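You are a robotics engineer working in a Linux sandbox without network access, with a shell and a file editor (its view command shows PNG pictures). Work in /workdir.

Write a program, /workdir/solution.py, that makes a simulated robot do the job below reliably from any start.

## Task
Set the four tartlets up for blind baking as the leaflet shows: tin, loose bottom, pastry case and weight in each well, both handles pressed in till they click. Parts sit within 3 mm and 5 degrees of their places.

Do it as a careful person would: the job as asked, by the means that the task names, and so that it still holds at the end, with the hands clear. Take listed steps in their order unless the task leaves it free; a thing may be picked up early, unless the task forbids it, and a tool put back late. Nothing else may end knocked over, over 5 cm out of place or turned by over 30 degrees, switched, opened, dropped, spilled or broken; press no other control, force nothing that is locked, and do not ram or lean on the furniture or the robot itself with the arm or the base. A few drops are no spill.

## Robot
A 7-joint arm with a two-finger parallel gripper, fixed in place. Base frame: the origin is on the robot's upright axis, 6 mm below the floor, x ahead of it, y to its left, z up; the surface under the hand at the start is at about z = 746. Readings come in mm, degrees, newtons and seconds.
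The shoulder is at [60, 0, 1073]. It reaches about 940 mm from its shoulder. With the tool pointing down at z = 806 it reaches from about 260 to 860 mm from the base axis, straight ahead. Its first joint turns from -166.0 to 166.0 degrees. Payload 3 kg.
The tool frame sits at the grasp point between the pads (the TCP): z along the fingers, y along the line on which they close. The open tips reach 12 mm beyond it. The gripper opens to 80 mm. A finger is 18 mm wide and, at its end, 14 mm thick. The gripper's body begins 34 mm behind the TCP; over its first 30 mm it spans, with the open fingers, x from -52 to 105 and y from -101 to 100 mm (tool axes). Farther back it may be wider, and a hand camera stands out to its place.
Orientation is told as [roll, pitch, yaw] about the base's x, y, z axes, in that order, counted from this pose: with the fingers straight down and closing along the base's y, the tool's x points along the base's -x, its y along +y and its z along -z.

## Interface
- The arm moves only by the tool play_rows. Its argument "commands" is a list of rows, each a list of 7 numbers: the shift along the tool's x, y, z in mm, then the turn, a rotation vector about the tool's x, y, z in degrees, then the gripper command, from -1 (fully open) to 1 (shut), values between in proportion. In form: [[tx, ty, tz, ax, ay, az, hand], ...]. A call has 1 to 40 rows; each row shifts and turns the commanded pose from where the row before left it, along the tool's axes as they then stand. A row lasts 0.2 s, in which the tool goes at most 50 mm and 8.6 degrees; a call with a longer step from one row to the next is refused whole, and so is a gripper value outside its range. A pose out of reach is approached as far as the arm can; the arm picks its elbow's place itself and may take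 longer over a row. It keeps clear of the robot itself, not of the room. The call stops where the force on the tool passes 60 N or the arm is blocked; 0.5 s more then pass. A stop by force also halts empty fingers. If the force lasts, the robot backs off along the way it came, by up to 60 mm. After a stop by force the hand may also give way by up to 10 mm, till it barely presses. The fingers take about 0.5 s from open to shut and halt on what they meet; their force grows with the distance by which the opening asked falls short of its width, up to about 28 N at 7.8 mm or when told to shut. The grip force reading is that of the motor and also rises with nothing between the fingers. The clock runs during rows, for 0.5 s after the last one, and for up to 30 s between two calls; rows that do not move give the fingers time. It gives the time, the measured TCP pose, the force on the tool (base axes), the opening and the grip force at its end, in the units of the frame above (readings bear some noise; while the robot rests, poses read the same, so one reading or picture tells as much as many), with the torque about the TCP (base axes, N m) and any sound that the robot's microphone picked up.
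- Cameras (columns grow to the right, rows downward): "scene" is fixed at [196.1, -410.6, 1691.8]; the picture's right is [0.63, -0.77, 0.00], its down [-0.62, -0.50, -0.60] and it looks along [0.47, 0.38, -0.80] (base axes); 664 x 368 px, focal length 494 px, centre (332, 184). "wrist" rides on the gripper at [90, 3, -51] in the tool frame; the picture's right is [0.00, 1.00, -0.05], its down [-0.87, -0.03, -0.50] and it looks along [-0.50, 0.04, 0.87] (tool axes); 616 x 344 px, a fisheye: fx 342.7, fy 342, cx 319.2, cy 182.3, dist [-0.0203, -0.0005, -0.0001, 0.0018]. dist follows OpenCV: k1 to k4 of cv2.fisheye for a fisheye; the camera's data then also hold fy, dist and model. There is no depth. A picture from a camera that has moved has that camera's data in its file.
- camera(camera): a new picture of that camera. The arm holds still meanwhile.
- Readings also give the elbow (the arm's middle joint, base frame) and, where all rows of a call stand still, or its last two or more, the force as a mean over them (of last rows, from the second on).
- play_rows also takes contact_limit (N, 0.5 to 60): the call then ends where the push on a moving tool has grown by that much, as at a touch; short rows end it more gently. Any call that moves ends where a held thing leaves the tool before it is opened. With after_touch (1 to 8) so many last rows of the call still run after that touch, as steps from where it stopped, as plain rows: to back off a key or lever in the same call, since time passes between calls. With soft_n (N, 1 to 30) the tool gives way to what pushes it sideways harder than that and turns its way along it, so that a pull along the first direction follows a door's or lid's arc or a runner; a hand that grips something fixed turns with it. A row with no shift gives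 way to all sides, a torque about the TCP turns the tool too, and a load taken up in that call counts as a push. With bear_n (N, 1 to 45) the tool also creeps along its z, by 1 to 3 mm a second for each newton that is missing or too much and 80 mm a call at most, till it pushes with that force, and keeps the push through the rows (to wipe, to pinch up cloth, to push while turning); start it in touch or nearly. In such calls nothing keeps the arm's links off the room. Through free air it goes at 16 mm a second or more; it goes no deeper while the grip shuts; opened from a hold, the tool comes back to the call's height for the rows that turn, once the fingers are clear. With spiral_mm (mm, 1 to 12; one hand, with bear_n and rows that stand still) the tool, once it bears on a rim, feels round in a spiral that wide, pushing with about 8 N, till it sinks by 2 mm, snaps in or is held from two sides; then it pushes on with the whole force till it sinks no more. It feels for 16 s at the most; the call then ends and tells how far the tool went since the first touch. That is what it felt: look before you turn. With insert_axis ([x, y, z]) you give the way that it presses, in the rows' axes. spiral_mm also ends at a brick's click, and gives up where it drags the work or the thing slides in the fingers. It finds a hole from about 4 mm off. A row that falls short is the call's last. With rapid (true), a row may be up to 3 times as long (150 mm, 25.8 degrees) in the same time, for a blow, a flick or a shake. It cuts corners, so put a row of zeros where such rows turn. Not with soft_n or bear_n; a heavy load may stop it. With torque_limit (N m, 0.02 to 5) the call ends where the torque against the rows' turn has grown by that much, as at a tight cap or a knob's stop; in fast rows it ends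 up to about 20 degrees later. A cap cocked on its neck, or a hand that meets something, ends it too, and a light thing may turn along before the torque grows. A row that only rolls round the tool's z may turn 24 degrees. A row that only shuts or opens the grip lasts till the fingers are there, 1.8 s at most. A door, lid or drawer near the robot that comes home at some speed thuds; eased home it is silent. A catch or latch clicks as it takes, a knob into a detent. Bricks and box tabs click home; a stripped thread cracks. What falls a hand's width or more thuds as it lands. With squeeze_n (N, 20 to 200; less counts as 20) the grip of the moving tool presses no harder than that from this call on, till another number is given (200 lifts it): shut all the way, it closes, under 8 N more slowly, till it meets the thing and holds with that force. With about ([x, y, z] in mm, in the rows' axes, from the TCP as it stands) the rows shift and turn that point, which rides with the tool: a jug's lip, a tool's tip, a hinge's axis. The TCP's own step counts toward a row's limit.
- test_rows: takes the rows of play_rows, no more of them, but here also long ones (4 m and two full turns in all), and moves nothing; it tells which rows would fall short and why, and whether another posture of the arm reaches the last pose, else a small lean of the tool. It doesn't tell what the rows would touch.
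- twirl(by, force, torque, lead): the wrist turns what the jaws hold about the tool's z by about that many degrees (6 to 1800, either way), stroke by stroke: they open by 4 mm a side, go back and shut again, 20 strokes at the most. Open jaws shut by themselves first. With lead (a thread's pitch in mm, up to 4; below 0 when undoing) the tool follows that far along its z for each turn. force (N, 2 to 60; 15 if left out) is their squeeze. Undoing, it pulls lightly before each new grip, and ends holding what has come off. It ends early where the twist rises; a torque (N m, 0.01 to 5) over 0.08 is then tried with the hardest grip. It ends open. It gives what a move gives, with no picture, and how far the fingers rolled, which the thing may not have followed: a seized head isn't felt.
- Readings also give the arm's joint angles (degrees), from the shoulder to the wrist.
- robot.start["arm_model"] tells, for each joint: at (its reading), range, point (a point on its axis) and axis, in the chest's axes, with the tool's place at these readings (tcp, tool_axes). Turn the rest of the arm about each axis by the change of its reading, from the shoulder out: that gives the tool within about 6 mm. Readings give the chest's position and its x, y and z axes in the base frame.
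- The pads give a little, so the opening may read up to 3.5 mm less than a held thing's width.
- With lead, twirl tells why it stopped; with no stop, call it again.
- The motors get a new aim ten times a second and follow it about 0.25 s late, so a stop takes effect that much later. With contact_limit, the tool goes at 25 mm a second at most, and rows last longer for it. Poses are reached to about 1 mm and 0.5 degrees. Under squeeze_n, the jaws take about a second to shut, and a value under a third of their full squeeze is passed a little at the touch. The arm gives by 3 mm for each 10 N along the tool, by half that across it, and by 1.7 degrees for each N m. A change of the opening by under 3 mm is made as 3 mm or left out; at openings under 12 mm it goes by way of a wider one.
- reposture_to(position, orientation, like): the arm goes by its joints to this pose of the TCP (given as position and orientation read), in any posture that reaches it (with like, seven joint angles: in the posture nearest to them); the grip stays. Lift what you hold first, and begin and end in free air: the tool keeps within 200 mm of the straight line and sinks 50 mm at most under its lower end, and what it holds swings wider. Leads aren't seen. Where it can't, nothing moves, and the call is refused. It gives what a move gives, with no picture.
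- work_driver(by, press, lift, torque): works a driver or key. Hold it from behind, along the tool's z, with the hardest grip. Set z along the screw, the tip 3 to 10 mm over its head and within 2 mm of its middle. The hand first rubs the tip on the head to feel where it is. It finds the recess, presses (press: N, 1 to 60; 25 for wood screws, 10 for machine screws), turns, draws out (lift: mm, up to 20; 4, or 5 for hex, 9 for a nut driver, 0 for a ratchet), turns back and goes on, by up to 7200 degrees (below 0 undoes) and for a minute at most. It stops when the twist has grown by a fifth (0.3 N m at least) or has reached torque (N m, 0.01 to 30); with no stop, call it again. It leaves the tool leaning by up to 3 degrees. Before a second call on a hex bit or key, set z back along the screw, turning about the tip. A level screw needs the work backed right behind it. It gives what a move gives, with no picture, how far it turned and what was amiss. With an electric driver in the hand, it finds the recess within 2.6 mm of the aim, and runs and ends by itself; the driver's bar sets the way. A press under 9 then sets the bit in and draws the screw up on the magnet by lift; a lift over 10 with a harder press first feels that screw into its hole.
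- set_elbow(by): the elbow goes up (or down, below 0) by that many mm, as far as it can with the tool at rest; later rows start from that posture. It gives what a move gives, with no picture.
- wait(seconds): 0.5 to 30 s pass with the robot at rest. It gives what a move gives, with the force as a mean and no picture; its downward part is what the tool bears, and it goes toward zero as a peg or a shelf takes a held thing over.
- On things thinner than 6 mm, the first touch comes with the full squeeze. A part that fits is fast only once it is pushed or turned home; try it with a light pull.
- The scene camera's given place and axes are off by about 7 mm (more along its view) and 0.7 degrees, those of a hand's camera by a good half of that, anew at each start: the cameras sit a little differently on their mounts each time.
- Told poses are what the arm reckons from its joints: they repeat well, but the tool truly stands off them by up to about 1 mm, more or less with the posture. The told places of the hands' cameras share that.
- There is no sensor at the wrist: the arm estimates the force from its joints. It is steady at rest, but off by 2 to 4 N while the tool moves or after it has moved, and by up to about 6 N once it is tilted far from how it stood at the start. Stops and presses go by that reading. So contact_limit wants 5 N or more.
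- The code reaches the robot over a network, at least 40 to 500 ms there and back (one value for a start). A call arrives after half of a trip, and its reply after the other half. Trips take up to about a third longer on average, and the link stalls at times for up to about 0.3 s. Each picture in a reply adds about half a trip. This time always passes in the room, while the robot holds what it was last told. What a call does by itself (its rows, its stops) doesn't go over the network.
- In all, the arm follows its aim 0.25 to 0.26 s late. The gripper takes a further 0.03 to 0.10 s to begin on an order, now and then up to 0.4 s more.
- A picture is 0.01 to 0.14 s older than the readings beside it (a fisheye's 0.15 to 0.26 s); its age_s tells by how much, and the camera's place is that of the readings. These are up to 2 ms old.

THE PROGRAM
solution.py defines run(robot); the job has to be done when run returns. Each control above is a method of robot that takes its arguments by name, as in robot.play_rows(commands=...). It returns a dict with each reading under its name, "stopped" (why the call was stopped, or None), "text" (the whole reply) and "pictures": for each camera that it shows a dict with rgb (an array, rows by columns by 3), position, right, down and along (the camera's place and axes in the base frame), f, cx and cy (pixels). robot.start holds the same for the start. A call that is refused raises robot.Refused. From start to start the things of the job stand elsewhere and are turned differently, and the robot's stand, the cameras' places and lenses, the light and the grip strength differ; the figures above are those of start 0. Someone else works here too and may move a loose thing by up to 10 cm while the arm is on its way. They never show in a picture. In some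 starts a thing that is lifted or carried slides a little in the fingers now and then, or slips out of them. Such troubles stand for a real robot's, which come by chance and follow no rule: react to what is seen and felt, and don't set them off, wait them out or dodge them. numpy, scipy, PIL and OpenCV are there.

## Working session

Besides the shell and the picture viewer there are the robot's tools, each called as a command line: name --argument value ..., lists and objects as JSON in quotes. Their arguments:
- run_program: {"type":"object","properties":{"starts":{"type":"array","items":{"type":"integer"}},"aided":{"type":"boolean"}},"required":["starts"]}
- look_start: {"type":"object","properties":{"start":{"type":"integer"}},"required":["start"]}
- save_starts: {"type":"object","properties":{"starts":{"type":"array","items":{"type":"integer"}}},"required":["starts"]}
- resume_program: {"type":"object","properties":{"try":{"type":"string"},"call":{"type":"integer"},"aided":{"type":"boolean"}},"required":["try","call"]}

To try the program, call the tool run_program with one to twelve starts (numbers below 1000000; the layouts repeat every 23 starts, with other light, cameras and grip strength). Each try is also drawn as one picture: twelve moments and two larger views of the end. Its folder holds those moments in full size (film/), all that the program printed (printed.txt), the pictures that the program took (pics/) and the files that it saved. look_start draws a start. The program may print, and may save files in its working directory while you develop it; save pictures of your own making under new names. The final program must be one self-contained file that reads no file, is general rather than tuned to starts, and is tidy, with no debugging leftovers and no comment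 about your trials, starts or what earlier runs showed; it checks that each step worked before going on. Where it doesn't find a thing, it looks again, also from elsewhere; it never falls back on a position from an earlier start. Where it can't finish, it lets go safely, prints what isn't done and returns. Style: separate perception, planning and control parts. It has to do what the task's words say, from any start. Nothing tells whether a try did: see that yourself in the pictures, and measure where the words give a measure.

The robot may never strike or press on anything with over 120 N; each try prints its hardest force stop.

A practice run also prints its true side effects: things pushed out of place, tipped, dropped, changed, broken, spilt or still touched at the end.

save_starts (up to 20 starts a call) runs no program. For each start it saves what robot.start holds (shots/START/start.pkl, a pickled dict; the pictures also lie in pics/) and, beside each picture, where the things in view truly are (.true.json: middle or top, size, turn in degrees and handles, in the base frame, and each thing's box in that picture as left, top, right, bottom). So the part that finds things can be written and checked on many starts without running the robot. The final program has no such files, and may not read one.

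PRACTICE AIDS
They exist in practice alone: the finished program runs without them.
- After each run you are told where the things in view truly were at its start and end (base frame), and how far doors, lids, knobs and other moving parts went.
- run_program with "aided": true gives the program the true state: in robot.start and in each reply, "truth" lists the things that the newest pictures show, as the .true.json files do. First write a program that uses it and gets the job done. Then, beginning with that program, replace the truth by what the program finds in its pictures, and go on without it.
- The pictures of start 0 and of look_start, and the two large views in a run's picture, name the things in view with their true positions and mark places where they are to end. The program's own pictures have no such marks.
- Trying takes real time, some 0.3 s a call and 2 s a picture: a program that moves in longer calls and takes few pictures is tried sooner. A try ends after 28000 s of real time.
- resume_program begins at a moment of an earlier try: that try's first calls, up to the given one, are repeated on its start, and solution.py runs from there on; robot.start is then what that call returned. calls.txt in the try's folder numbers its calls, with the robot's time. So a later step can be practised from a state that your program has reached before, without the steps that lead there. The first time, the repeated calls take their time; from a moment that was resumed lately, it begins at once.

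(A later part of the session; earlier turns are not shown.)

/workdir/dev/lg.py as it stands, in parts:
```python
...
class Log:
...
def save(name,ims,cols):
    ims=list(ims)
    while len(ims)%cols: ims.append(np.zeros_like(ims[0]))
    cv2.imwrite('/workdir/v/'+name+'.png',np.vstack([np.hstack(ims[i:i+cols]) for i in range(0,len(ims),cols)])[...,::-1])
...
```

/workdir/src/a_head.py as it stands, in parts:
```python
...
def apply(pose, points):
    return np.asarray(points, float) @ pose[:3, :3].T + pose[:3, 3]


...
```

run_program --starts '[144,152,153,155,156,157,158,159,160,142,146,150]' --aided true

```text
start 144: the program ran to its end; ended at 658 s after 516 calls; force stops 0; side effects: none; picture: runs/017_start144/film.png
truly, at the start (base frame, mm): round tartlet tin middle [765.0, 241.0, 757.0], turned 86.0 degrees; round tin bottom middle [674.0, 312.0, 760.0], turned 86.0 degrees; round pastry case middle [659.0, 238.0, 758.0], turned -1.0 degrees; round pie weight middle [636.0, -310.0, 766.0], turned -153.0 degrees; square tartlet tin middle [774.0, -109.0, 757.0], turned -95.0 degrees; square tin bottom middle [672.0, 406.0, 760.0], turned -85.0 degrees; square pastry case middle [765.0, -213.0, 758.0], turned -90.0 degrees; square pie weight middle [633.0, -210.0, 766.0], turned -73.0 degrees; square tartlet tin middle [765.0, 431.0, 757.0], turned 129.0 degrees; square tin bottom middle [575.0, 310.0, 760.0], turned 109.0 degrees; square pastry case middle [748.0, 326.0, 758.0], turned -9.0 degrees; square pie weight middle [522.0, -241.0, 766.0], turned -34.0 degrees; round tartlet tin middle [813.0, -332.0, 757.0], turned 92.0 degrees; round tin bottom middle [579.0, 215.0, 760.0], turned 72.0 degrees; round pastry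 case middle [672.0, -123.0, 758.0], turned -90.0 degrees; round pie weight middle [499.0, -171.0, 766.0], turned 16.0 degrees
truly, at the end (base frame, mm): round tartlet tin middle [728.0, 88.0, 764.0], turned 86.0 degrees; round pastry case middle [728.0, 88.0, 768.0], turned -1.0 degrees; round pie weight middle [727.0, 88.0, 779.0], turned -152.0 degrees; square tartlet tin middle [729.0, 10.0, 764.0], turned -90.0 degrees; square pastry case middle [727.0, 10.0, 768.0], turned -90.0 degrees; square pie weight middle [729.0, 10.0, 779.0], turned -89.0 degrees; square tartlet tin middle [650.0, 88.0, 764.0], turned 180.0 degrees; square pastry case middle [650.0, 88.0, 768.0], turned 0.0 degrees; square pie weight middle [650.0, 88.0, 779.0], turned 0.0 degrees; round tartlet tin middle [649.0, 10.0, 764.0], turned -148.0 degrees; round pastry case middle [650.0, 10.0, 768.0], turned -89.0 degrees; round pie weight middle [649.0, 10.0, 779.0], turned 16.0 degrees; rack handle middle [690.0, -51.0, 783.0], turned -90.0 degrees; rack handle middle [689.0, 149.0, 783.0], turned 90.0 degrees; tartlet rack middle [689.0, 49.0, 757.0], turned -90.0 degrees; tartlet board middle [654.0, 48.0, 748.0], turned -90.0 degrees
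109 pics cpu 52 ["round tin isn't where it was."] Done.

start 152: the program ran to its end; ended at 628 s after 471 calls; force stops 0; side effects: none; picture: runs/017_start152/film.png
truly, at the start (base frame, mm): round tartlet tin middle [822.0, -150.0, 752.0], turned -133.0 degrees; round tin bottom middle [628.0, 330.0, 755.0], turned -87.0 degrees; round pastry case middle [805.0, -278.0, 753.0], turned -169.0 degrees; round pie weight middle [593.0, -156.0, 760.0], turned -99.0 degrees; square tartlet tin middle [838.0, -364.0, 752.0], turned -41.0 degrees; square tin bottom middle [566.0, 139.0, 755.0], turned 97.0 degrees; square pastry case middle [730.0, -184.0, 753.0], turned 114.0 degrees; square pie weight middle [718.0, -379.0, 760.0], turned 41.0 degrees; square tartlet tin middle [771.0, 396.0, 748.0], turned -93.0 degrees; square tin bottom middle [647.0, 245.0, 755.0], turned -71.0 degrees; square pastry case middle [728.0, 165.0, 753.0], turned -5.0 degrees; square pie weight middle [712.0, -291.0, 760.0], turned -74.0 degrees; round tartlet tin middle [634.0, 168.0, 752.0], turned -14.0 degrees; round tin bottom middle [554.0, 222.0, 755.0], turned 87.0 degrees; round pastry case middle [746.0, 244.0, 753.0], turned -33.0 degrees; round pie weight middle [503.0, -116.0, 748.0], turned -128.0 degrees
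truly, at the end (base frame, mm): round tartlet tin middle [674.0, -57.0, 759.0], turned -168.0 degrees; round pastry case middle [674.0, -57.0, 763.0], turned -175.0 degrees; round pie weight middle [674.0, -57.0, 774.0], turned -105.0 degrees; square tartlet tin middle [750.0, -43.0, 759.0], turned -80.0 degrees; square pastry case middle [749.0, -44.0, 763.0], turned 100.0 degrees; square pie weight middle [660.0, 20.0, 774.0], turned 9.0 degrees; square tartlet tin middle [660.0, 20.0, 759.0], turned 10.0 degrees; square pastry case middle [660.0, 20.0, 763.0], turned 10.0 degrees; square pie weight middle [750.0, -44.0, 774.0], turned -81.0 degrees; round tartlet tin middle [737.0, 33.0, 759.0], turned -19.0 degrees; round pastry case middle [736.0, 33.0, 763.0], turned -38.0 degrees; round pie weight middle [738.0, 34.0, 774.0], turned -133.0 degrees; rack handle middle [688.0, 87.0, 777.0], turned 100.0 degrees; rack handle middle [723.0, -110.0, 777.0], turned -80.0 degrees; tartlet board middle [671.0, -18.0, 742.0], turned -80.0 degrees; tartlet rack middle [705.0, -12.0, 752.0], turned -80.0 degrees
99 pics cpu 45 [] Done.

start 153: the program ran to its end; ended at 642 s after 471 calls; force stops 0; side effects: none; picture: runs/017_start153/film.png
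truly, at the start (base frame, mm): round tartlet tin middle [741.0, -330.0, 754.0], turned -155.0 degrees; round tin bottom middle [741.0, 191.0, 757.0], turned 89.0 degrees; round pastry case middle [733.0, -430.0, 754.0], turned -154.0 degrees; round pie weight middle [629.0, -520.0, 762.0], turned 138.0 degrees; square tartlet tin middle [877.0, 84.0, 750.0], turned -125.0 degrees; square tin bottom middle [727.0, 107.0, 757.0], turned -79.0 degrees; square pastry case middle [777.0, -13.0, 754.0], turned 81.0 degrees; square pie weight middle [666.0, -429.0, 762.0], turned 129.0 degrees; square tartlet tin middle [826.0, 220.0, 754.0], turned 155.0 degrees; square tin bottom middle [612.0, 39.0, 757.0], turned 90.0 degrees; square pastry case middle [655.0, -332.0, 754.0], turned 51.0 degrees; square pie weight middle [484.0, -505.0, 762.0], turned 166.0 degrees; round tartlet tin middle [695.0, -541.0, 754.0], turned -67.0 degrees; round tin bottom middle [630.0, 127.0, 757.0], turned 89.0 degrees; round pastry case middle [705.0, 9.0, 754.0], turned 148.0 degrees; round pie weight middle [526.0, -246.0, 762.0], turned 152.0 degrees
truly, at the end (base frame, mm): round tartlet tin middle [643.0, -185.0, 761.0], turned 163.0 degrees; round pastry case middle [642.0, -186.0, 765.0], turned -105.0 degrees; round pie weight middle [735.0, -124.0, 775.0], turned 142.0 degrees; square tartlet tin middle [658.0, -109.0, 761.0], turned -11.0 degrees; square pastry case middle [658.0, -108.0, 765.0], turned 79.0 degrees; square pie weight middle [719.0, -201.0, 775.0], turned 168.0 degrees; square tartlet tin middle [720.0, -200.0, 761.0], turned 169.0 degrees; square pastry case middle [719.0, -200.0, 765.0], turned 78.0 degrees; square pie weight middle [658.0, -108.0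, 775.0], turned 168.0 degrees; round tartlet tin middle [735.0, -124.0, 761.0], turned -154.0 degrees; round pastry case middle [735.0, -123.0, 765.0], turned 152.0 degrees; round pie weight middle [643.0, -185.0, 775.0], turned 155.0 degrees; rack handle middle [709.0, -56.0, 779.0], turned 79.0 degrees; rack handle middle [669.0, -252.0, 779.0], turned -101.0 degrees; tartlet board middle [654.0, -147.0, 744.0], turned -101.0 degrees; tartlet rack middle [689.0, -154.0, 754.0], turned -101.0 degrees
98 pics cpu 48 [] Done.

start 155: the program ran to its end; ended at 887 s after 618 calls; force stops 0; side effects: none; picture: runs/017_start155/film.png
truly, at the start (base frame, mm): round tartlet tin middle [720.0, 284.0, 770.0], turned -148.0 degrees; round tin bottom middle [562.0, 239.0, 773.0], turned 133.0 degrees; round pastry case middle [831.0, -64.0, 771.0], turned 100.0 degrees; round pie weight middle [812.0, -236.0, 779.0], turned 145.0 degrees; square tartlet tin middle [851.0, -140.0, 770.0], turned -175.0 degrees; square tin bottom middle [638.0, 340.0, 773.0], turned 134.0 degrees; square pastry case middle [731.0, -98.0, 771.0], turned 49.0 degrees; square pie weight middle [734.0, -239.0, 779.0], turned -166.0 degrees; square tartlet tin middle [708.0, 511.0, 767.0], turned 148.0 degrees; square tin bottom middle [621.0, 428.0, 773.0], turned 96.0 degrees; square pastry case middle [890.0, -261.0, 771.0], turned 16.0 degrees; square pie weight middle [584.0, -157.0, 779.0], turned 138.0 degrees; round tartlet tin middle [735.0, 390.0, 770.0], turned 103.0 degrees; round tin bottom middle [546.0, 328.0, 773.0], turned 94.0 degrees; round pastry case middle [640.0, 263.0, 771.0], turned -59.0 degrees; round pie weight middle [667.0, -252.0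, 779.0], turned 158.0 degrees
truly, at the end (base frame, mm): round tartlet tin middle [740.0, 136.0, 777.0], turned -151.0 degrees; round pastry case middle [679.0, 45.0, 781.0], turned 98.0 degrees; round pie weight middle [679.0, 44.0, 792.0], turned 142.0 degrees; square tartlet tin middle [756.0, 61.0, 777.0], turned -168.0 degrees; square pastry case middle [755.0, 61.0, 781.0], turned 13.0 degrees; square pie weight middle [663.0, 121.0, 792.0], turned -167.0 degrees; square tartlet tin middle [663.0, 120.0, 777.0], turned -81.0 degrees; square pastry case middle [662.0, 121.0, 781.0], turned -78.0 degrees; square pie weight middle [756.0, 61.0, 792.0], turned 105.0 degrees; round tartlet tin middle [679.0, 44.0, 777.0], turned 99.0 degrees; round pastry case middle [740.0, 138.0, 781.0], turned -62.0 degrees; round pie weight middle [739.0, 137.0, 792.0], turned 155.0 degrees; rack handle middle [730.0, -7.0, 796.0], turned -78.0 degrees; rack handle middle [688.0, 189.0, 796.0], turned 102.0 degrees; tartlet rack middle [709.0, 91.0, 770.0], turned -78.0 degrees; tartlet board middle [675.0, 83.0, 761.0], turned -78.0 degrees
128 pics cpu 60 ['square case slipped out.', 'square case slipped out.', 'arm was stopped on its way.', 'e is no room to put the handle down.'] Done.

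start 156: the program ran to its end; ended at 675 s after 498 calls; force stops 0; side effects: none; picture: runs/017_start156/film.png
truly, at the start (base frame, mm): round tartlet tin middle [707.0, -159.0, 768.0], turned -151.0 degrees; round tin bottom middle [644.0, 349.0, 771.0], turned -91.0 degrees; round pastry case middle [579.0, 378.0, 769.0], turned -106.0 degrees; round pie weight middle [665.0, -328.0, 776.0], turned -81.0 degrees; square tartlet tin middle [782.0, 277.0, 768.0], turned 75.0 degrees; square tin bottom middle [570.0, 164.0, 771.0], turned 100.0 degrees; square pastry case middle [847.0, -243.0, 764.0], turned 89.0 degrees; square pie weight middle [658.0, -387.0, 776.0], turned -117.0 degrees; square tartlet tin middle [777.0, -178.0, 768.0], turned -110.0 degrees; square tin bottom middle [657.0, 255.0, 771.0], turned 119.0 degrees; square pastry case middle [736.0, 168.0, 769.0], turned -11.0 degrees; square pie weight middle [517.0, -198.0, 776.0], turned -73.0 degrees; round tartlet tin middle [659.0, 167.0, 768.0], turned -86.0 degrees; round tin bottom middle [562.0, 255.0, 771.0], turned -89.0 degrees; round pastry case middle [753.0, -359.0, 769.0], turned -179.0 degrees; round pie weight middle [503.0, -1.0, 776.0], turned -9.0 degrees
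truly, at the end (base frame, mm): round tartlet tin middle [653.0, -46.0, 775.0], turned -145.0 degrees; round pastry case middle [723.0, 39.0, 779.0], turned -98.0 degrees; round pie weight middle [723.0, 40.0, 790.0], turned -76.0 degrees; square tartlet tin middle [646.0, 32.0, 775.0], turned 95.0 degrees; square pastry case middle [730.0, -40.0, 779.0], turned -175.0 degrees; square pie weight middle [731.0, -39.0, 790.0], turned -175.0 degrees; square tartlet tin middle [730.0, -38.0, 775.0], turned -84.0 degrees; square pastry case middle [645.0, 32.0, 779.0], turned 6.0 degrees; square pie weight middle [646.0, 32.0, 790.0], turned -85.0 degrees; round tartlet tin middle [722.0, 39.0, 775.0], turned -80.0 degrees; round pastry case middle [653.0, -47.0, 779.0], turned -173.0 degrees; round pie weight middle [652.0, -46.0, 790.0], turned -5.0 degrees; rack handle middle [679.0, 97.0, 793.0], turned 95.0 degrees; rack handle middle [697.0, -103.0, 793.0], turned -85.0 degrees; tartlet rack middle [688.0, -3.0, 768.0], turned -85.0 degrees; tartlet board middle [655.0, -5.0, 758.0], turned -86.0 degrees
101 pics cpu 71 [] Done.

start 157: the program ran to its end; ended at 729 s after 462 calls; force stops 0; side effects: none; picture: runs/017_start157/film.png
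truly, at the start (base frame, mm): round tartlet tin middle [809.0, 157.0, 760.0], turned 95.0 degrees; round tin bottom middle [716.0, 143.0, 764.0], turned 91.0 degrees; round pastry case middle [773.0, -291.0, 761.0], turned -155.0 degrees; round pie weight middle [533.0, -349.0, 769.0], turned 160.0 degrees; square tartlet tin middle [786.0, 60.0, 760.0], turned -174.0 degrees; square tin bottom middle [720.0, 242.0, 764.0], turned 92.0 degrees; square pastry case middle [772.0, -393.0, 761.0], turned -153.0 degrees; square pie weight middle [650.0, -425.0, 769.0], turned 23.0 degrees; square tartlet tin middle [835.0, 275.0, 760.0], turned 109.0 degrees; square tin bottom middle [622.0, 59.0, 764.0], turned -109.0 degrees; square pastry case middle [711.0, 47.0, 761.0], turned 178.0 degrees; square pie weight middle [702.0, -377.0, 769.0], turned 120.0 degrees; round tartlet tin middle [787.0, -471.0, 760.0], turned 175.0 degrees; round tin bottom middle [619.0, 150.0, 764.0], turned -90.0 degrees; round pastry case middle [664.0, -294.0, 761.0], turned -123.0 degrees; round pie weight middle [571.0, -40.0, 769.0], turned 144.0 degrees
truly, at the end (base frame, mm): round tartlet tin middle [762.0, -78.0, 767.0], turned 91.0 degrees; round pastry case middle [681.0, -152.0, 772.0], turned -156.0 degrees; round pie weight middle [762.0, -78.0, 782.0], turned 157.0 degrees; square tartlet tin middle [685.0, -75.0, 767.0], turned 178.0 degrees; square pastry case middle [759.0, -157.0, 772.0], turned 178.0 degrees; square pie weight middle [684.0, -75.0, 782.0], turned -2.0 degrees; square tartlet tin middle [758.0, -155.0, 767.0], turned 88.0 degrees; square pastry case middle [685.0, -75.0, 772.0], turned 177.0 degrees; square pie weight middle [760.0, -156.0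, 782.0], turned 88.0 degrees; round tartlet tin middle [681.0, -153.0, 767.0], turned 68.0 degrees; round pastry case middle [762.0, -77.0, 772.0], turned -126.0 degrees; round pie weight middle [682.0, -153.0, 782.0], turned 142.0 degrees; rack handle middle [718.0, -215.0, 786.0], turned -92.0 degrees; rack handle middle [725.0, -15.0, 786.0], turned 88.0 degrees; tartlet rack middle [722.0, -115.0, 760.0], turned -92.0 degrees; tartlet board middle [686.0, -114.0, 751.0], turned -92.0 degrees
93 pics cpu 41 [] Done.

start 158: the program ran to its end; ended at 665 s after 511 calls; force stops 0; side effects: none; picture: runs/017_start158/film.png
truly, at the start (base frame, mm): round tartlet tin middle [707.0, -250.0, 759.0], turned -41.0 degrees; round tin bottom middle [736.0, 302.0, 763.0], turned -91.0 degrees; round pastry case middle [825.0, 281.0, 760.0], turned -176.0 degrees; round pie weight middle [602.0, -327.0, 768.0], turned 180.0 degrees; square tartlet tin middle [809.0, 196.0, 759.0], turned -59.0 degrees; square tin bottom middle [716.0, 205.0, 763.0], turned 48.0 degrees; square pastry case middle [710.0, -325.0, 760.0], turned -107.0 degrees; square pie weight middle [579.0, -418.0, 768.0], turned -158.0 degrees; square tartlet tin middle [778.0, 101.0, 759.0], turned 126.0 degrees; square tin bottom middle [606.0, 137.0, 763.0], turned -97.0 degrees; square pastry case middle [664.0, -391.0, 760.0], turned -152.0 degrees; square pie weight middle [460.0, -162.0, 768.0], turned 127.0 degrees; round tartlet tin middle [710.0, 138.0, 759.0], turned -19.0 degrees; round tin bottom middle [628.0, 227.0, 763.0], turned 90.0 degrees; round pastry case middle [632.0, -208.0, 760.0], turned 49.0 degrees; round pie weight middle [404.0, -227.0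, 756.0], turned -3.0 degrees
truly, at the end (base frame, mm): round tartlet tin middle [623.0, -78.0, 766.0], turned -68.0 degrees; round pastry case middle [716.0, -20.0, 770.0], turned -158.0 degrees; round pie weight middle [624.0, -78.0, 781.0], turned -178.0 degrees; square tartlet tin middle [700.0, -94.0, 766.0], turned -12.0 degrees; square pastry case middle [699.0, -96.0, 770.0], turned -103.0 degrees; square pie weight middle [640.0, -3.0, 781.0], turned 168.0 degrees; square tartlet tin middle [640.0, -2.0, 766.0], turned 168.0 degrees; square pastry case middle [640.0, -3.0, 770.0], turned 168.0 degrees; square pie weight middle [701.0, -95.0, 781.0], turned 78.0 degrees; round tartlet tin middle [717.0, -18.0, 766.0], turned -17.0 degrees; round pastry case middle [623.0, -80.0, 770.0], turned 50.0 degrees; round pie weight middle [715.0, -19.0, 781.0], turned -76.0 degrees; rack handle middle [649.0, -147.0, 785.0], turned -102.0 degrees; rack handle middle [690.0, 49.0, 785.0], turned 78.0 degrees; tartlet rack middle [670.0, -49.0, 759.0], turned -102.0 degrees; tartlet board middle [642.0, -42.0, 750.0], turned -102.0 degrees
105 pics cpu 56 ["round weight isn't where it was."] Done.

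start 159: the program ran to its end; ended at 819 s after 539 calls; force stops 0; side effects: none; picture: runs/017_start159/film.png
truly, at the start (base frame, mm): round tartlet tin middle [738.0, 250.0, 768.0], turned -22.0 degrees; round tin bottom middle [581.0, 250.0, 772.0], turned 115.0 degrees; round pastry case middle [768.0, 353.0, 769.0], turned -170.0 degrees; round pie weight middle [552.0, -183.0, 777.0], turned 137.0 degrees; square tartlet tin middle [801.0, -279.0, 768.0], turned -20.0 degrees; square tin bottom middle [574.0, 330.0, 772.0], turned 59.0 degrees; square pastry case middle [788.0, -196.0, 769.0], turned 148.0 degrees; square pie weight middle [682.0, -185.0, 777.0], turned 101.0 degrees; square tartlet tin middle [798.0, -84.0, 768.0], turned 55.0 degrees; square tin bottom middle [663.0, 341.0, 772.0], turned -102.0 degrees; square pastry case middle [662.0, 247.0, 769.0], turned 104.0 degrees; square pie weight middle [664.0, -306.0, 777.0], turned 123.0 degrees; round tartlet tin middle [800.0, 435.0, 768.0], turned -153.0 degrees; round tin bottom middle [667.0, 431.0, 772.0], turned 93.0 degrees; round pastry case middle [716.0, -118.0, 769.0], turned -93.0 degrees; round pie weight middle [483.0, 108.0, 771.0], turned 48.0 degrees
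truly, at the end (base frame, mm): round tartlet tin middle [733.0, 121.0, 775.0], turned -19.0 degrees; round pastry case middle [733.0, 121.0, 780.0], turned -167.0 degrees; round pie weight middle [733.0, 120.0, 790.0], turned 140.0 degrees; square tartlet tin middle [655.0, 116.0, 775.0], turned 3.0 degrees; square pastry case middle [738.0, 42.0, 780.0], turned -178.0 degrees; square pie weight middle [738.0, 42.0, 790.0], turned 92.0 degrees; square tartlet tin middle [737.0, 43.0, 775.0], turned 93.0 degrees; square pastry case middle [655.0, 117.0, 780.0], turned 93.0 degrees; square pie weight middle [656.0, 116.0, 790.0], turned 89.0 degrees; round tartlet tin middle [660.0, 38.0, 775.0], turned -31.0 degrees; round pastry case middle [660.0, 39.0, 780.0], turned -94.0 degrees; round pie weight middle [659.0, 39.0, 790.0], turned 94.0 degrees; rack handle middle [692.0, 179.0, 794.0], turned 93.0 degrees; rack handle middle [702.0, -20.0, 794.0], turned -87.0 degrees; tartlet board middle [662.0, 78.0, 759.0], turned -87.0 degrees; tartlet rack middle [697.0, 79.0, 768.0], turned -87.0 degrees
113 pics cpu 51 ["round case isn't where it was.", 'round case slipped out.'] Done.

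start 160: the program ran to its end; ended at 663 s after 496 calls; force stops 0; side effects: none; picture: runs/017_start160/film.png
truly, at the start (base frame, mm): round tartlet tin middle [750.0, -203.0, 752.0], turned -39.0 degrees; round tin bottom middle [623.0, 240.0, 755.0], turned 58.0 degrees; round pastry case middle [728.0, -411.0, 753.0], turned 64.0 degrees; round pie weight middle [678.0, -379.0, 761.0], turned 17.0 degrees; square tartlet tin middle [846.0, 225.0, 752.0], turned -11.0 degrees; square tin bottom middle [713.0, 235.0, 755.0], turned 71.0 degrees; square pastry case middle [696.0, 172.0, 753.0], turned 71.0 degrees; square pie weight middle [566.0, -332.0, 761.0], turned 122.0 degrees; square tartlet tin middle [820.0, 326.0, 752.0], turned 2.0 degrees; square tin bottom middle [613.0, 162.0, 755.0], turned -98.0 degrees; square pastry case middle [722.0, -320.0, 753.0], turned -52.0 degrees; square pie weight middle [456.0, -225.0, 755.0], turned -81.0 degrees; round tartlet tin middle [782.0, 138.0, 752.0], turned 116.0 degrees; round tin bottom middle [727.0, 316.0, 755.0], turned -105.0 degrees; round pastry case middle [680.0, -203.0, 753.0], turned -173.0 degrees; round pie weight middle [495.0, -155.0, 761.0], turned -116.0 degrees
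truly, at the end (base frame, mm): round tartlet tin middle [653.0, -62.0, 759.0], turned -62.0 degrees; round pastry case middle [741.0, 3.0, 763.0], turned 71.0 degrees; round pie weight middle [742.0, 3.0, 774.0], turned 24.0 degrees; square tartlet tin middle [664.0, 14.0, 759.0], turned 82.0 degrees; square pastry case middle [664.0, 15.0, 763.0], turned 82.0 degrees; square pie weight middle [665.0, 14.0, 774.0], turned 172.0 degrees; square tartlet tin middle [730.0, -73.0, 759.0], turned 82.0 degrees; square pastry case middle [730.0, -74.0, 763.0], turned -8.0 degrees; square pie weight middle [731.0, -74.0, 774.0], turned -98.0 degrees; round tartlet tin middle [741.0, 4.0, 759.0], turned 109.0 degrees; round pastry case middle [652.0, -63.0, 763.0], turned -166.0 degrees; round pie weight middle [653.0, -62.0, 774.0], turned -109.0 degrees; rack handle middle [711.0, 70.0, 778.0], turned 82.0 degrees; rack handle middle [683.0, -128.0, 778.0], turned -98.0 degrees; tartlet rack middle [697.0, -29.0, 752.0], turned -98.0 degrees; tartlet board middle [662.0, -24.0, 743.0], turned -98.0 degrees
106 pics cpu 47 ["square case isn't where it was."] Done.

start 142: the program ran to its end; ended at 364 s after 280 calls; force stops 0; side effects: none; picture: runs/017_start142/film.png
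truly, at the start (base frame, mm): round tartlet tin middle [625.0, -500.0, 762.0], turned 170.0 degrees; round tin bottom middle [595.0, 52.0, 765.0], turned 107.0 degrees; round pastry case middle [788.0, 124.0, 763.0], turned -92.0 degrees; round pie weight middle [697.0, -502.0, 770.0], turned -17.0 degrees; square tartlet tin middle [768.0, -316.0, 762.0], turned -6.0 degrees; square tin bottom middle [685.0, 232.0, 765.0], turned 63.0 degrees; square pastry case middle [762.0, 45.0, 763.0], turned -158.0 degrees; square pie weight middle [661.0, -395.0, 770.0], turned -36.0 degrees; square tartlet tin middle [833.0, 281.0, 757.0], turned 51.0 degrees; square tin bottom middle [688.0, 132.0, 765.0], turned 81.0 degrees; square pastry case middle [675.0, 36.0, 763.0], turned -89.0 degrees; square pie weight middle [527.0, -66.0, 770.0], turned 74.0 degrees; round tartlet tin middle [817.0, -440.0, 762.0], turned -104.0 degrees; round tin bottom middle [591.0, 133.0, 765.0], turned 103.0 degrees; round pastry case middle [693.0, -287.0, 763.0], turned -162.0 degrees; round pie weight middle [484.0, -294.0, 764.0], turned 57.0 degrees
truly, at the end (base frame, mm): round tartlet tin middle [625.0, -500.0, 762.0], turned 170.0 degrees; round tin bottom middle [595.0, 52.0, 765.0], turned 107.0 degrees; round pastry case middle [788.0, 124.0, 763.0], turned -92.0 degrees; round pie weight middle [697.0, -502.0, 770.0], turned -17.0 degrees; square tartlet tin middle [733.0, -405.0, 762.0], turned -6.0 degrees; square tin bottom middle [685.0, 232.0, 765.0], turned 63.0 degrees; square pastry case middle [762.0, 45.0, 763.0], turned -158.0 degrees; square pie weight middle [661.0, -395.0, 770.0], turned -36.0 degrees; square tartlet tin middle [661.0, -87.0, 769.0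], turned 89.0 degrees; square tin bottom middle [688.0, 132.0, 765.0], turned 81.0 degrees; square pastry case middle [675.0, 36.0, 763.0], turned -89.0 degrees; square pie weight middle [527.0, -66.0, 770.0], turned 74.0 degrees; round tartlet tin middle [817.0, -440.0, 762.0], turned -104.0 degrees; round tin bottom middle [591.0, 133.0, 765.0], turned 103.0 degrees; round pastry case middle [693.0, -287.0, 763.0], turned -162.0 degrees; round pie weight middle [484.0, -294.0, 764.0], turned 57.0 degrees
72 pics cpu 42 ['hand fell short of a pose.', 'hand fell short of a pose.', 'hand fell short of a pose.', "square tin isn't where it was.", 'hand fell short of a pose.'] Not done: round tin not in place; round tin not in place; round bottom not in place; round bottom not in place; round case not in place; round case not in place; round weight not in place; round weigh

start 146: the program ran to its end; ended at 1104 s after 639 calls; force stops 0; side effects: tt bottom2 was dropped, not set down; picture: runs/017_start146/film.png
truly, at the start (base frame, mm): round tartlet tin middle [788.0, 107.0, 753.0], turned -51.0 degrees; round tin bottom middle [702.0, 137.0, 756.0], turned -104.0 degrees; round pastry case middle [689.0, 47.0, 754.0], turned -95.0 degrees; round pie weight middle [538.0, -434.0, 762.0], turned 8.0 degrees; square tartlet tin middle [722.0, -328.0, 753.0], turned 169.0 degrees; square tin bottom middle [712.0, 219.0, 756.0], turned 104.0 degrees; square pastry case middle [768.0, 19.0, 754.0], turned 125.0 degrees; square pie weight middle [597.0, -351.0, 762.0], turned -136.0 degrees; square tartlet tin middle [820.0, 251.0, 753.0], turned 174.0 degrees; square tin bottom middle [591.0, 60.0, 756.0], turned -102.0 degrees; square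 pastry case middle [652.0, -295.0, 754.0], turned -31.0 degrees; square pie weight middle [508.0, 35.0, 762.0], turned -69.0 degrees; round tartlet tin middle [730.0, -416.0, 753.0], turned -143.0 degrees; round tin bottom middle [609.0, 148.0, 756.0], turned -91.0 degrees; round pastry case middle [674.0, -508.0, 754.0], turned 68.0 degrees; round pie weight middle [416.0, -377.0, 750.0], turned -162.0 degrees
truly, at the end (base frame, mm): round tartlet tin middle [723.0, -96.0, 760.0], turned -105.0 degrees; round tin bottom middle [722.0, -95.0, 753.0], turned -98.0 degrees; round pastry case middle [689.0, 47.0, 754.0], turned -95.0 degrees; round pie weight middle [538.0, -434.0, 762.0], turned 8.0 degrees; square tartlet tin middle [713.0, -172.0, 760.0], turned 173.0 degrees; square tin bottom middle [670.0, -156.0, 766.0], turned 89.0 degrees; square pastry case middle [768.0, 19.0, 754.0], turned 125.0 degrees; square pie weight middle [597.0, -351.0, 762.0], turned -136.0 degrees; square tartlet tin middle [645.0, -84.0, 760.0], turned -9.0 degrees; square tin bottom middle [645.0, -83.0, 753.0], turned -96.0 degrees; square pastry case middle [652.0, -295.0, 754.0], turned -31.0 degrees; square pie weight middle [508.0, 35.0, 762.0], turned -69.0 degrees; round tartlet tin middle [633.0, -160.0, 760.0], turned -151.0 degrees; round tin bottom middle [637.0, -162.0, 758.0], turned -91.0 degrees; round pastry case middle [674.0, -508.0, 754.0], turned 68.0 degrees; round pie weight middle [416.0, -377.0, 750.0], turned -162.0 degrees
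192 pics cpu 235 [] Not done: round case not in place; round case not in place; round weight not in place; round weight not in place; square bottom not in place; square case not in place; square case not in place; square

start 150: the program ran to its end; ended at 730 s after 503 calls; force stops 0; side effects: none; picture: runs/017_start150/film.png
truly, at the start (base frame, mm): round tartlet tin middle [662.0, 95.0, 757.0], turned 9.0 degrees; round tin bottom middle [671.0, 200.0, 760.0], turned 90.0 degrees; round pastry case middle [784.0, -239.0, 758.0], turned 129.0 degrees; round pie weight middle [769.0, -438.0, 766.0], turned -127.0 degrees; square tartlet tin middle [772.0, 317.0, 757.0], turned 134.0 degrees; square tin bottom middle [591.0, 106.0, 760.0], turned -103.0 degrees; square pastry case middle [873.0, -305.0, 755.0], turned -43.0 degrees; square pie weight middle [658.0, -456.0, 766.0], turned 151.0 degrees; square tartlet tin middle [837.0, -375.0, 757.0], turned -25.0 degrees; square tin bottom middle [580.0, 188.0, 760.0], turned -63.0 degrees; square pastry case middle [781.0, 139.0, 758.0], turned -111.0 degrees; square pie weight middle [576.0, -154.0, 766.0], turned 137.0 degrees; round tartlet tin middle [804.0, 207.0, 757.0], turned -64.0 degrees; round tin bottom middle [663.0, 292.0, 760.0], turned -111.0 degrees; round pastry case middle [683.0, -220.0, 758.0], turned 53.0 degrees; round pie weight middle [513.0, -150.0, 759.0], turned 174.0 degrees
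truly, at the end (base frame, mm): round tartlet tin middle [745.0, -17.0, 764.0], turned 14.0 degrees; round pastry case middle [745.0, -17.0, 768.0], turned 134.0 degrees; round pie weight middle [745.0, -16.0, 779.0], turned -137.0 degrees; square tartlet tin middle [753.0, -94.0, 764.0], turned 95.0 degrees; square pastry case middle [753.0, -95.0, 768.0], turned 96.0 degrees; square pie weight middle [752.0, -94.0, 779.0], turned -174.0 degrees; square tartlet tin middle [668.0, -24.0, 764.0], turned -84.0 degrees; square pastry case middle [667.0, -23.0, 768.0], turned -84.0 degrees; square pie weight middle [668.0, -24.0, 779.0], turned 95.0 degrees; round tartlet tin middle [674.0, -102.0, 764.0], turned -27.0 degrees; round pastry case middle [675.0, -101.0, 768.0], turned 58.0 degrees; round pie weight middle [676.0, -102.0, 779.0], turned 166.0 degrees; rack handle middle [701.0, 40.0, 783.0], turned 95.0 degrees; rack handle middle [720.0, -159.0, 783.0], turned -84.0 degrees; tartlet rack middle [710.0, -59.0, 757.0], turned -85.0 degrees; tartlet board middle [675.0, -62.0, 748.0], turned -85.0 degrees
98 pics cpu 46 [] Done.
```

```bash
cd /workdir; grep -B7 "^Trying" runs/017_start142/out.txt | sed -E 's/refit (\[[^]]*\]) <[^>]*> ->/refit \1 ->/; s/  +/ /g' | cut -c1-170 | head -54
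```

```text
 plan direct cost 2.5 w58.0 o73 pick [ 71.5 -189.7 15.5] lean 0 tw -4
 t122 n9 [ 9.1 -213.3 101.6] lean 8 tw 6 e78.3/12.7 F[0.2, -1.0, 0.1] w72.9 g0.1 q[-163,-90,89,70,82,90,-58] el214 
 pic 30
 refit [30] -> <square tin [ 71.6 -189.7 2.8] tilt 0.0 yaw 84.7 s0.86> ERR [ 0.9 -0.5 0.4] tilt 0 dyaw -0 
 t124 n3 [ 11.5 -211.1 99.9] lean 8 tw 6 e87.1/13.7 F[-0.9, -0.3, 1.2] w72.9 g0.1 feel 
 t124 n3 [ 12.8 -210.2 98.1] lean 8 tw 6 e84.7/13.4 F[-0.8, -0.3, 1.3] w72.9 g0.0 feel 
 t125 n3 [ 14.7 -209. 96.7] lean 8 tw 5 e82.1/12.8 F[-1.2, -0.2, 0.3] w72.9 g0.1 feel 
Trying again: the hand fell short of a pose.
--
 plan direct cost 118.3 w57.9 o73 pick [ 118.4 -312.4 14.7] lean 40 tw 151
 t192 n13 [ 93.7 -260.3 61.1] lean 34 tw 142 e57.7/11.6 F[-0.9, -1.3, 0.2] w72.6 g0.1 q[-163,-98,96,71,115,53,-205] el218 
 pic 38
 refit [38] -> <round tin [ 121.2 -312.8 2.8] tilt 0.0 yaw 0.9 s1.17> ERR [ 0. -0.2 0.5] tilt 0 dyaw 0 
 t194 n2 [ 94.3 -260.2 60.5] lean 33 tw 142 e60.7/11.4 F[-1.0, -0.9, 0.3] w72.6 g0.1 feel 
 t194 n2 [ 93.9 -260.6 60.6] lean 34 tw 142 e60.6/10.9 F[-0.5, -1.2, 0.8] w72.6 g0.0 feel 
 t195 n2 [ 93.8 -260.7 60.6] lean 34 tw 142 e60.6/10.9 F[-0.4, -1.0, 0.9] w72.6 g0.1 feel 
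Trying again: the hand fell short of a pose.
--
 plan direct cost 4.8 w57.9 o73 pick [ -69.2 -375.6 15.7] lean 0 tw 136
 t196 n7 [ 76.9 -270. 60.3] lean 31 tw 142 e180.3/31.6 F[-0.3, -1.6, 1.0] w72.6 g0.2 q[-163,-97,96,73,114,56,-206] el227 
 pic 39
 refit [39] -> <round tin [ -69.8 -375.5 2.9] tilt 0.0 yaw 0.9 s1.04> ERR [ 0.2 -0.5 0.5] tilt 0 dyaw 0 
 t198 n5 [ 65.9 -276.1 59.6] lean 29 tw 141 e169.3/29.5 F[-1.0, -1.2, 0.3] w72.6 g0.1 feel 
 t199 n5 [ 59.9 -278.1 59. ] lean 28 tw 141 e163.3/28.5 F[-0.2, -0.9, 1.0] w72.6 g0.1 feel 
 t200 n5 [ 55.3 -280.6 58.8] lean 28 tw 141 e158.1/28.1 F[-0.1, -1.8, 1.2] w72.6 g0.0 feel 
Trying again: the hand fell short of a pose.
PART <square tin [ 71.6 -189.7 2.8] tilt 0.0 yaw 84.7 s0.86>
 plan direct cost 9.6 w58.0 o73 pick [ 70.2 -189.6 15.4] lean 20 tw -5
 t206 n24 [ 69.7 -190. 60.1] lean 20 tw -5 e0.7/0.6 F[0.0, -0.7, 1.5] w72.6 g0.1 q[-159,-84,106,78,97,63,-56] el208 
 pic 40
 refit [40] -> None ERR [35.9 88.5 0.4] tilt 0 dyaw -0 [ 1.1 1.6 11.9 0.4]
Trying again: the square tin isn't where it was.
--
 plan direct cost 5.1 w58.0 o73 pick [ 36.2 -279.3 15.5] lean 10 tw -6
 t229 n8 [ 57.9 -166.3 178.7] lean 7 tw -56 e165.0/50.5 F[-1.0, -0.3, 0.3] w72.6 g0.0 q[-163,-81,91,68,88,93,4] el187 
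 pic 47
 refit [47] -> <square tin [ 36.4 -279.4 2.8] tilt 0.0 yaw -6.6 s0.98> ERR [-0.4 -0.7 0.4] tilt 0 dyaw -1 
 t231 n7 [ 56.9 -169.6 172.3] lean 7 tw -53 e172.7/47.6 F[-1.4, -1.8, 1.0] w72.6 g0.1 feel 
 t232 n6 [ 56.5 -172.6 168. ] lean 7 tw -51 e167.6/45.8 F[-1.9, -1.7, 1.0] w72.6 g0.0 feel 
 t232 n6 [ 56. -174.7 164.1] lean 7 tw -49 e163.2/43.8 F[-0.3, -1.0, 0.9] w72.6 g0.0 feel 
Trying again: the hand fell short of a pose.
--
 plan direct cost 13.0 w58.0 o73 pick [ 35.7 -279.3 15.6] lean 10 tw -7
 t234 n6 [ 55.2 -177.4 160.3] lean 7 tw -48 e143.9/42.6 F[0.5, -0.7, 1.3] w72.6 g0.1 q[-163,-82,92,69,89,90,-4] el191 
 pic 48
 refit [48] -> <square tin [ 36.7 -279.3 2.8] tilt 0.0 yaw -6.7 s0.97> ERR [-0.1 -0.6 0.4] tilt 0 dyaw -1 
 t236 n6 [ 55.5 -179.2 157.6] lean 7 tw -47 e155.2/41.0 F[-1.3, -0.4, 1.2] w72.6 g0.0 feel 
 t236 n6 [ 54. -181.8 153.6] lean 7 tw -46 e150.3/39.9 F[-1.0, -0.6, 0.5] w72.6 g0.0 feel 
 t237 n5 [ 54. -184.1 150.7] lean 7 tw -45 e146.6/39.0 F[-1.3, 0.0, 0.7] w72.6 g0.0 feel 
Trying again: the hand fell short of a pose.
--
 plan direct cost 134.0 w57.9 o73 pick [ 119.8 -311.5 15.1] lean 30 tw 136
 t245 n25 [ 46.7 -293.4 73.6] lean 26 tw 112 e76.5/24.8 F[-0.1, -2.3, 1.2] w72.6 g0.0 q[-163,-98,92,76,106,60,-173] el248 
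 pic 49
```

```bash
cd /workdir && n=$(grep -n "PART <.* bottom" runs/017_start146/out.txt | head -1 | cut -d: -f1); sed -n "$n,\$p" runs/017_start146/out.txt | grep -v "pic \|tray True" | sed -E 's/refit (\[[^]]*\]) <[^>]*> ->/refit \1 ->/; s/array//g; s/  +/ /g; s/ q\[.*el[0-9]*//' | cut -c1-170 | head -70
```

```text
PART <square bottom [-112.9 174.1 6.2] tilt 0.0 yaw -4.1 s1.05>
 plan direct cost 4.5 w41.0 o56 pick [-112.9 174.1 14.2] lean 0 tw 86
 t234 n8 [-113.5 174. 59.6] lean 0 tw 86 e0.7/0.2 F[1.2, -0.9, 1.1] w56.2 g0.1 
 refit [42] -> <square bottom [-113.2 173.9 6.2] tilt 0.0 yaw -3.8 s0.91> ERR [ 0.7 -0.5 0.6] tilt 0 dyaw -0 
 t237 n1 [-113. 174. 38.6] lean 0 tw 86 e0.6/0.3 F[1.6, -2.5, 2.0] w56.2 g0.1 feel 
 t240 n1 [-112.8 174.4 14.3] lean 0 tw 86 e0.6/0.2 F[0.8, -0.4, 0.2] w56.2 g0.1 feel 
 t241 n1 [-112.7 174.2 15.1] lean 0 tw 86 e0.8/0.0 F[-0.3, -1.0, 0.5] w39.7 g27.5 
 t242 n3 [-113.1 174.7 42.6] lean 0 tw 87 e0.7/0.2 F[-1.5, -0.3, 0.0] w39.7 g28.0 
 t245 n6 [-39.4 39.1 50.9] lean 0 tw 90 e0.5/0.4 F[1.1, 0.0, 0.0] w39.7 g27.6 
 inhand 43 <square bottom [-39.4 38.4 41.6] tilt 0.4 yaw 89.9 s1.08> (([ 0.3, -0. , 0.3]), ([-0., -0., 0.])) ERR [-0. -1.2 0.1] tilt 1 dyaw 1
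 t248 n1 [-39.2 39.7 48.3] lean 0 tw 90 e0.8/0.2 F[-0.1, -1.7, -2.1] w39.7 g28.1 feel 
 t250 n7 [-38.4 38.5 33.6] lean 0 tw 90 e1.2/0.2 F[-1.3, -0.6, 0.5] w39.7 g27.6 feel 
 t252 n1 [-38.4 38.6 33.5] lean 0 tw 90 e0.1/0.0 F[-1.2, -0.7, 0.4] w45.8 g0.1 
 t253 n2 [-38.6 38.2 78.1] lean 0 tw 90 e0.7/0.1 F[-1.0, -1.0, 0.2] w45.8 g0.0 
 refit [44] -> <square bottom [-39.8 40.1 3. ] tilt 0.0 yaw 92.2 s1.06> ERR [-0.1 -0.5 0.5] tilt 0 dyaw -0 
PART <square bottom [-15.9 348.3 6.2] tilt 0.0 yaw 22.7 s1.13>
 plan direct cost 5.5 w41.0 o56 pick [-15.8 348.3 14.2] lean 0 tw 113
 t257 n11 [-16.3 348. 58.4] lean 1 tw 113 e1.0/0.6 F[-0.6, -1.8, 0.1] w55.7 g0.0 
 refit [45] -> <square bottom [-16.7 349.1 4.8] tilt 0.2 yaw 22.6 s1.03> ERR [ 0.6 -0.1 -0.7] tilt 0 dyaw 0 
 t260 n1 [-16.1 350.5 37.5] lean 0 tw 113 e1.6/0.2 F[-0.5, -1.7, 0.4] w55.7 g0.1 feel 
 t261 n1 [-16.7 347.8 38.5] lean 1 tw 112 e1.5/0.5 F[-0.2, -1.5, -1.0] w55.7 g0.1 feel 
 t262 n1 [-17. 349.2 37.1] lean 0 tw 112 e0.8/0.3 F[0.6, -1.1, -0.4] w55.7 g0.0 feel 
 t264 n1 [-17. 349. 12.7] lean 0 tw 113 e0.3/0.3 F[-0.2, -0.9, -1.7] w55.7 g0.1 feel 
 t265 n1 [-16.9 349.2 13. ] lean 0 tw 113 e0.3/0.1 F[-0.2, -1.0, -1.3] w39.7 g28.0 
 t266 n3 [-17.4 349.6 41.8] lean 0 tw 113 e0.7/0.1 F[-1.2, -0.7, -2.9] w39.7 g28.4 
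 t270 n14 [ 39.7 -39.7 49.6] lean 0 tw 90 e1.9/0.2 F[0.4, -1.2, -0.7] w39.7 g28.3 
 inhand 46 <square bottom [ 39.5 -40.4 42. ] tilt 0.3 yaw 89.8 s1.05> (([ 0.6, -0. , -0.6]), ([-0.3, -0. , 0.3])) ERR [ 0.6 -0.8 -0.5] tilt 0 dyaw -1
 t273 n1 [ 39. -38.3 48.3] lean 0 tw 90 e0.4/0.3 F[0.0, -2.2, -0.1] w39.7 g28.1 feel 
 t275 n7 [ 39. -38.1 33.6] lean 0 tw 90 e1.0/0.5 F[-0.4, 0.5, -1.4] w39.7 g28.2 feel 
 t276 n1 [ 39. -38.1 33.7] lean 0 tw 90 e0.1/0.0 F[-0.3, 0.6, -1.5] w45.8 g0.1 
 t277 n2 [ 39.3 -38.5 79. ] lean 0 tw 90 e0.7/0.1 F[-0.6, 0.4, -3.9] w45.8 g0.1 
 refit [47] -> None ERR [ 2.6 -0.4 -70.4] tilt 6 dyaw -1 [0.8 0. 3.6 0.5]
REVIEW [ 39.2 -39.1 3. ] ()
 t280 n2 [ 31.9 -33.3 126.6] lean 8 tw 87 e0.8/0.3 F[0.9, -0.4, -0.8] w45.8 g0.0 
 t285 n12 [ 38.9 -40.8 130.7] lean 4 tw -0 e0.7/0.2 F[0.2, -1.9, -1.3] w45.8 g0.1 
 t289 n8 [ 62.4 -33.5 124.4] lean 15 tw -52 e0.8/0.5 F[1.5, -0.7, -2.3] w45.8 g0.2 
 refit [48, 50, 49] -> None ERR [ 66.5 -90.1 0.6] tilt 0 dyaw -2 [0.4 0.1 4.4 0.5]
 t295 n14 [ 56.9 -88.4 213.4] lean 14 tw 51 e1.3/0.3 F[-1.5, 0.9, -0.5] w45.8 g0.1 
 t299 n7 [ -5.1 -42.1 218.1] lean 4 tw -0 e1.0/0.3 F[0.2, 0.0, -1.3] w45.8 g0.0 HEARD: thud
 t303 n8 [ 53. 7.2 214.1] lean 14 tw -52 e1.2/0.4 F[-0.6, -0.7, -1.4] w45.8 g0.0 
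 FIND [51, 52, 53] ['square bottom'] []
 FIND [51, 52, 53] ['square bottom'] []
 t313 n11 [-120.6 261.9 224.2] lean 23 tw -28 e0.7/0.1 F[2.2, -0.5, -2.6] w45.8 g0.0 
 t317 n6 [ 34.1 279.9 232.7] lean 19 tw -24 e0.4/0.3 F[-0.3, 0.0, -1.7] w45.8 g0.1 
 t320 n5 [ 58.6 162.8 224.6] lean 23 tw -28 e0.7/0.4 F[0.4, -0.1, 1.1] w45.8 g0.1 
 t325 n10 [-140.6 -27.1 226.2] lean 23 tw -28 e1.7/0.1 F[1.0, 0.2, -2.2] w45.8 g0.0 
 t329 n9 [ 61.1 -166.3 226.1] lean 23 tw 27 e1.1/0.1 F[0.4, 0.5, -1.5] w45.8 g0.1 
 t332 n4 [ 38. -279.8 233. ] lean 20 tw 23 e0.9/0.3 F[1.9, 1.2, -2.0] w45.8 g0.1 
 t336 n6 [-119.6 -265.9 225.5] lean 23 tw 27 e1.0/0.3 F[1.7, -1.2, -0.7] w45.8 g0.1 
 refit [56, 55, 52] -> <square case [ 67.5 158.5 3.6] tilt 0.0 yaw 44.0 s1.23> ERR [ 0.2 -0.9 0.1] tilt 0 dyaw 1 
 refit [58, 59, 52] -> <square case [ -1.4 -168.4 3.6] tilt 0.0 yaw -22.7 s1.27> ERR [ 0.5 -0.4 0.1] tilt 0 dyaw -0 
 refit [56, 55, 54] -> <round case [-14.7 175.1 3.6] tilt 0.0 yaw 9.8 s1.17> ERR [ 0.3 -0.7 0.1] tilt 0 dyaw 0 
 refit [54, 55, 57] -> <round bottom [-107.7 264. 6.3] tilt 0.0 yaw 8.4 s1.12> ERR [ 1.2 -0.2 0.8] tilt 0 dyaw 0 
 refit [55, 56, 54] -> <round bottom [-14.1 266.2 6.3] tilt 0.0 yaw 8.4 s1.12> ERR [ 1.1 -0.6 0.8] tilt 0 dyaw 0 
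 refit [59, 58, 60] -> <round case [ 50.6 -376.7 3.5] tilt 0.0 yaw 6.9 s1.07> ERR [-0.2 -1.1 0. ] tilt 0 dyaw -0 
 refit [60, 57, 53] -> <round weight [-223.6 -284.1 -0.6] tilt 0.0 yaw 8.9 s0.98> ERR [-0. -0.7 -0.3] tilt 0 dyaw -0 
 refit [60, 52, 57] -> <round weight [ -95.1 -323.1 11.3] tilt 0.0 yaw 8.8 s1.01> ERR [-0.6 -0.8 -0.3] tilt 0 dyaw -0 
 refit [60, 57, 59] -> <handle [-139.4 -141.1 1.5] tilt 90.0 yaw 105.8 s0.93> 
 refit [59, 58, 60] -> <square weight [ -48.1 -232.4 11.3] tilt 0.0 yaw 51.9 s1.08> ERR [ 0. -1. -0.2] tilt 0 dyaw -0 
 refit [57, 54, 55] -> <square weight [-191.7 137.3 11.3] tilt 0.0 yaw 29.4 s0.97> ERR [ 0.7 -0.4 -0.3] tilt 0 dyaw 0 
 refit [51] -> <handle [-216. 410. 9.5] tilt 180.0 yaw 88.7 s0.77> 
 FIND [51, 52, 53, 54, 55, 56, 57, 58, 59] ['square bottom'] []
 FIND [51, 52, 53, 54, 55, 56, 57, 58, 59] ['square bottom'] []
PART <round bottom [-14.1 266.2 6.3] tilt 0.0 yaw 8.3 s1.12>
 plan direct cost 3.8 w40.9 o56 pick [-14.1 266.2 14.3] lean 0 tw 23
 t353 n19 [-14.2 266.7 60.6] lean 0 tw 23 e1.4/0.1 F[-0.5, -0.3, -0.7] w55.7 g0.0 
 refit [61] -> <round bottom [-14.5 266.3 6.3] tilt 0.0 yaw 8.3 s0.95> ERR [ 0.7 -0.5 0.8] tilt 0 dyaw -0 
 t356 n1 [-14.1 266.7 39.8] lean 0 tw 23 e0.8/0.1 F[-1.3, -1.8, -1.3] w55.7 g0.0 feel 
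 t358 n1 [-15. 265.7 14.3] lean 0 tw 23 e0.7/0.4 F[-0.4, 1.4, 0.9] w55.7 g0.1 feel 
 t359 n1 [-15.1 265.7 14.2] lean 0 tw 23 e0.1/0.0 F[-0.6, 1.3, 0.7] w39.2 g28.2 
```

```bash
cd /workdir/dev && cat > t40.py <<'EOF'
from lg import *
L=Log('017_start146')
save('a',[L.v(i).rgb for i in (46,47,49,51)],2)
for i in (46,47):
    v=L.v(i)
    for x in v.truth:
        if 'bottom' in x['name'] and np.linalg.norm(v.tool[:3,3]-x['centre'])<40: print(i,apply(inverse(v.tool),x['centre']).round(1),x['tilt'],x['yaw'])
EOF
python3 t40.py; grep -o "^    t[0-9]* n[0-9]* \[[^]]*\] lean [0-9]* tw [-0-9]*\|q\[.*el[0-9]*" ../runs/017_start142/out.txt | awk '/^q/{print p,$0} {p=$0}' | sed -E 's/  +/ /g' | head -32
```

```text
46 [-0.   0.7  7.1] 0 82.0
47 [0.8 2.6 5.2] 6 82.0
 t3 n6 [ 354.1 -477.2 1130.5] lean 30 tw 0 q[-56,13,7,91,-21,97,-48] el6
 t6 n5 [ 354.2 -285.1 1129.7] lean 30 tw 0 q[-48,-10,11,119,-13,95,-36] el12
 t9 n5 [ 353.5 -92.2 1130.1] lean 30 tw 0 q[-42,-27,24,133,2,101,-24] el68
 t12 n5 [ 354.5 97.7 1129.2] lean 30 tw 0 q[-33,-33,37,132,20,105,-6] el122
 t15 n5 [ 354.7 292.1 1130.4] lean 30 tw 0 q[-32,-24,58,120,33,102,16] el114
 t18 n5 [ 354.8 483.4 1128.8] lean 29 tw 0 q[-72,-24,110,93,42,100,34] el93
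 t23 n7 [ 593.5 403.4 1144.2] lean 16 tw 1 q[-113,-45,117,58,46,109,17] el84
 t26 n6 [ 592.9 203.4 1145.7] lean 16 tw 1 q[-102,-30,103,89,32,99,-1] el116
 t29 n6 [ 592.8 2.4 1145.8] lean 16 tw 1 q[-110,-24,96,97,22,96,-18] el106
 t31 n5 [ 592.9 -196.5 1146.2] lean 16 tw 1 q[-141,-30,104,88,22,98,-38] el115
 t34 n6 [ 592.7 -333.7 1145.8] lean 16 tw 1 q[-163,-55,91,69,45,111,-59] el160
 t40 n5 [ 593.5 -341.2 1149.7] lean 15 tw 0 q[-163,-56,91,68,45,109,-59] el160
 t43 n6 [ 585.1 -123.5 1114.2] lean 55 tw -2 q[-155,-65,97,54,28,144,-49] el126
 t47 n8 [ 588.5 169.3 1114.4] lean 55 tw -1 q[-138,-62,102,47,59,154,-6] el97
 t51 n6 [ 677.7 269.2 1148.7] lean 20 tw 8 q[-126,-56,97,55,70,119,-6] el109
 t58 n16 [ 20. 10.3 159.3] lean 25 tw -1 q[-153,-76,100,60,61,109,-33] el146
 t61 n8 [ 9. 36.3 151.6] lean 10 tw -57 q[-136,-78,93,87,74,95,15] el253
 t68 n11 [-27.7 4.1 128.9] lean 3 tw 2 q[-131,-69,100,103,72,79,-51] el268
 t72 n13 [ -4.1 -102.1 143.5] lean 16 tw 92 q[-158,-62,112,84,66,87,-145] el173
 t76 n6 [ -3.3 20. 154.9] lean 25 tw 90 q[-122,-76,98,100,55,66,-124] el291
 t79 n5 [ 0.7 89.6 47.2] lean 0 tw 90 q[-128,-70,112,100,72,65,-129] el243
 t87 n10 [-123.6 314.5 191. ] lean 26 tw 27 q[-98,-70,93,98,52,101,-42] el268
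 t90 n5 [ -2.1 305.8 214.3] lean 9 tw 4 q[-113,-67,95,87,71,94,-22] el223
 t95 n10 [ 58.2 169.9 190.5] lean 26 tw -27 q[-150,-70,108,55,74,111,6] el109
 t100 n10 [-140.9 -19.9 189.5] lean 26 tw -27 q[-134,-65,92,106,60,106,-31] el273
 t103 n8 [ 1.4 -146. 198.9] lean 16 tw -5 q[-163,-80,89,62,71,108,-43] el173
 t105 n5 [ 2.2 -147.6 200.5] lean 16 tw -5 q[-163,-80,88,62,71,107,-43] el173
 t108 n6 [-123.6 -265.2 188.9] lean 25 tw 28 q[-155,-82,89,90,57,87,-92] el284
 t122 n9 [ 9.1 -213.3 101.6] lean 8 tw 6 q[-163,-90,89,70,82,90,-58] el214
 t131 n22 [ 84.3 429.2 100.8] lean 35 tw 151 q[-108,-86,105,74,57,49,-139] el211
 t135 n6 [129.1 421.6 52.3] lean 21 tw -169 q[-129,-85,116,49,54,56,-178] el95
 t141 n5 [126.9 423.2 59.5] lean 22 tw -169 q[-127,-84,116,52,54,55,-179] el104
```

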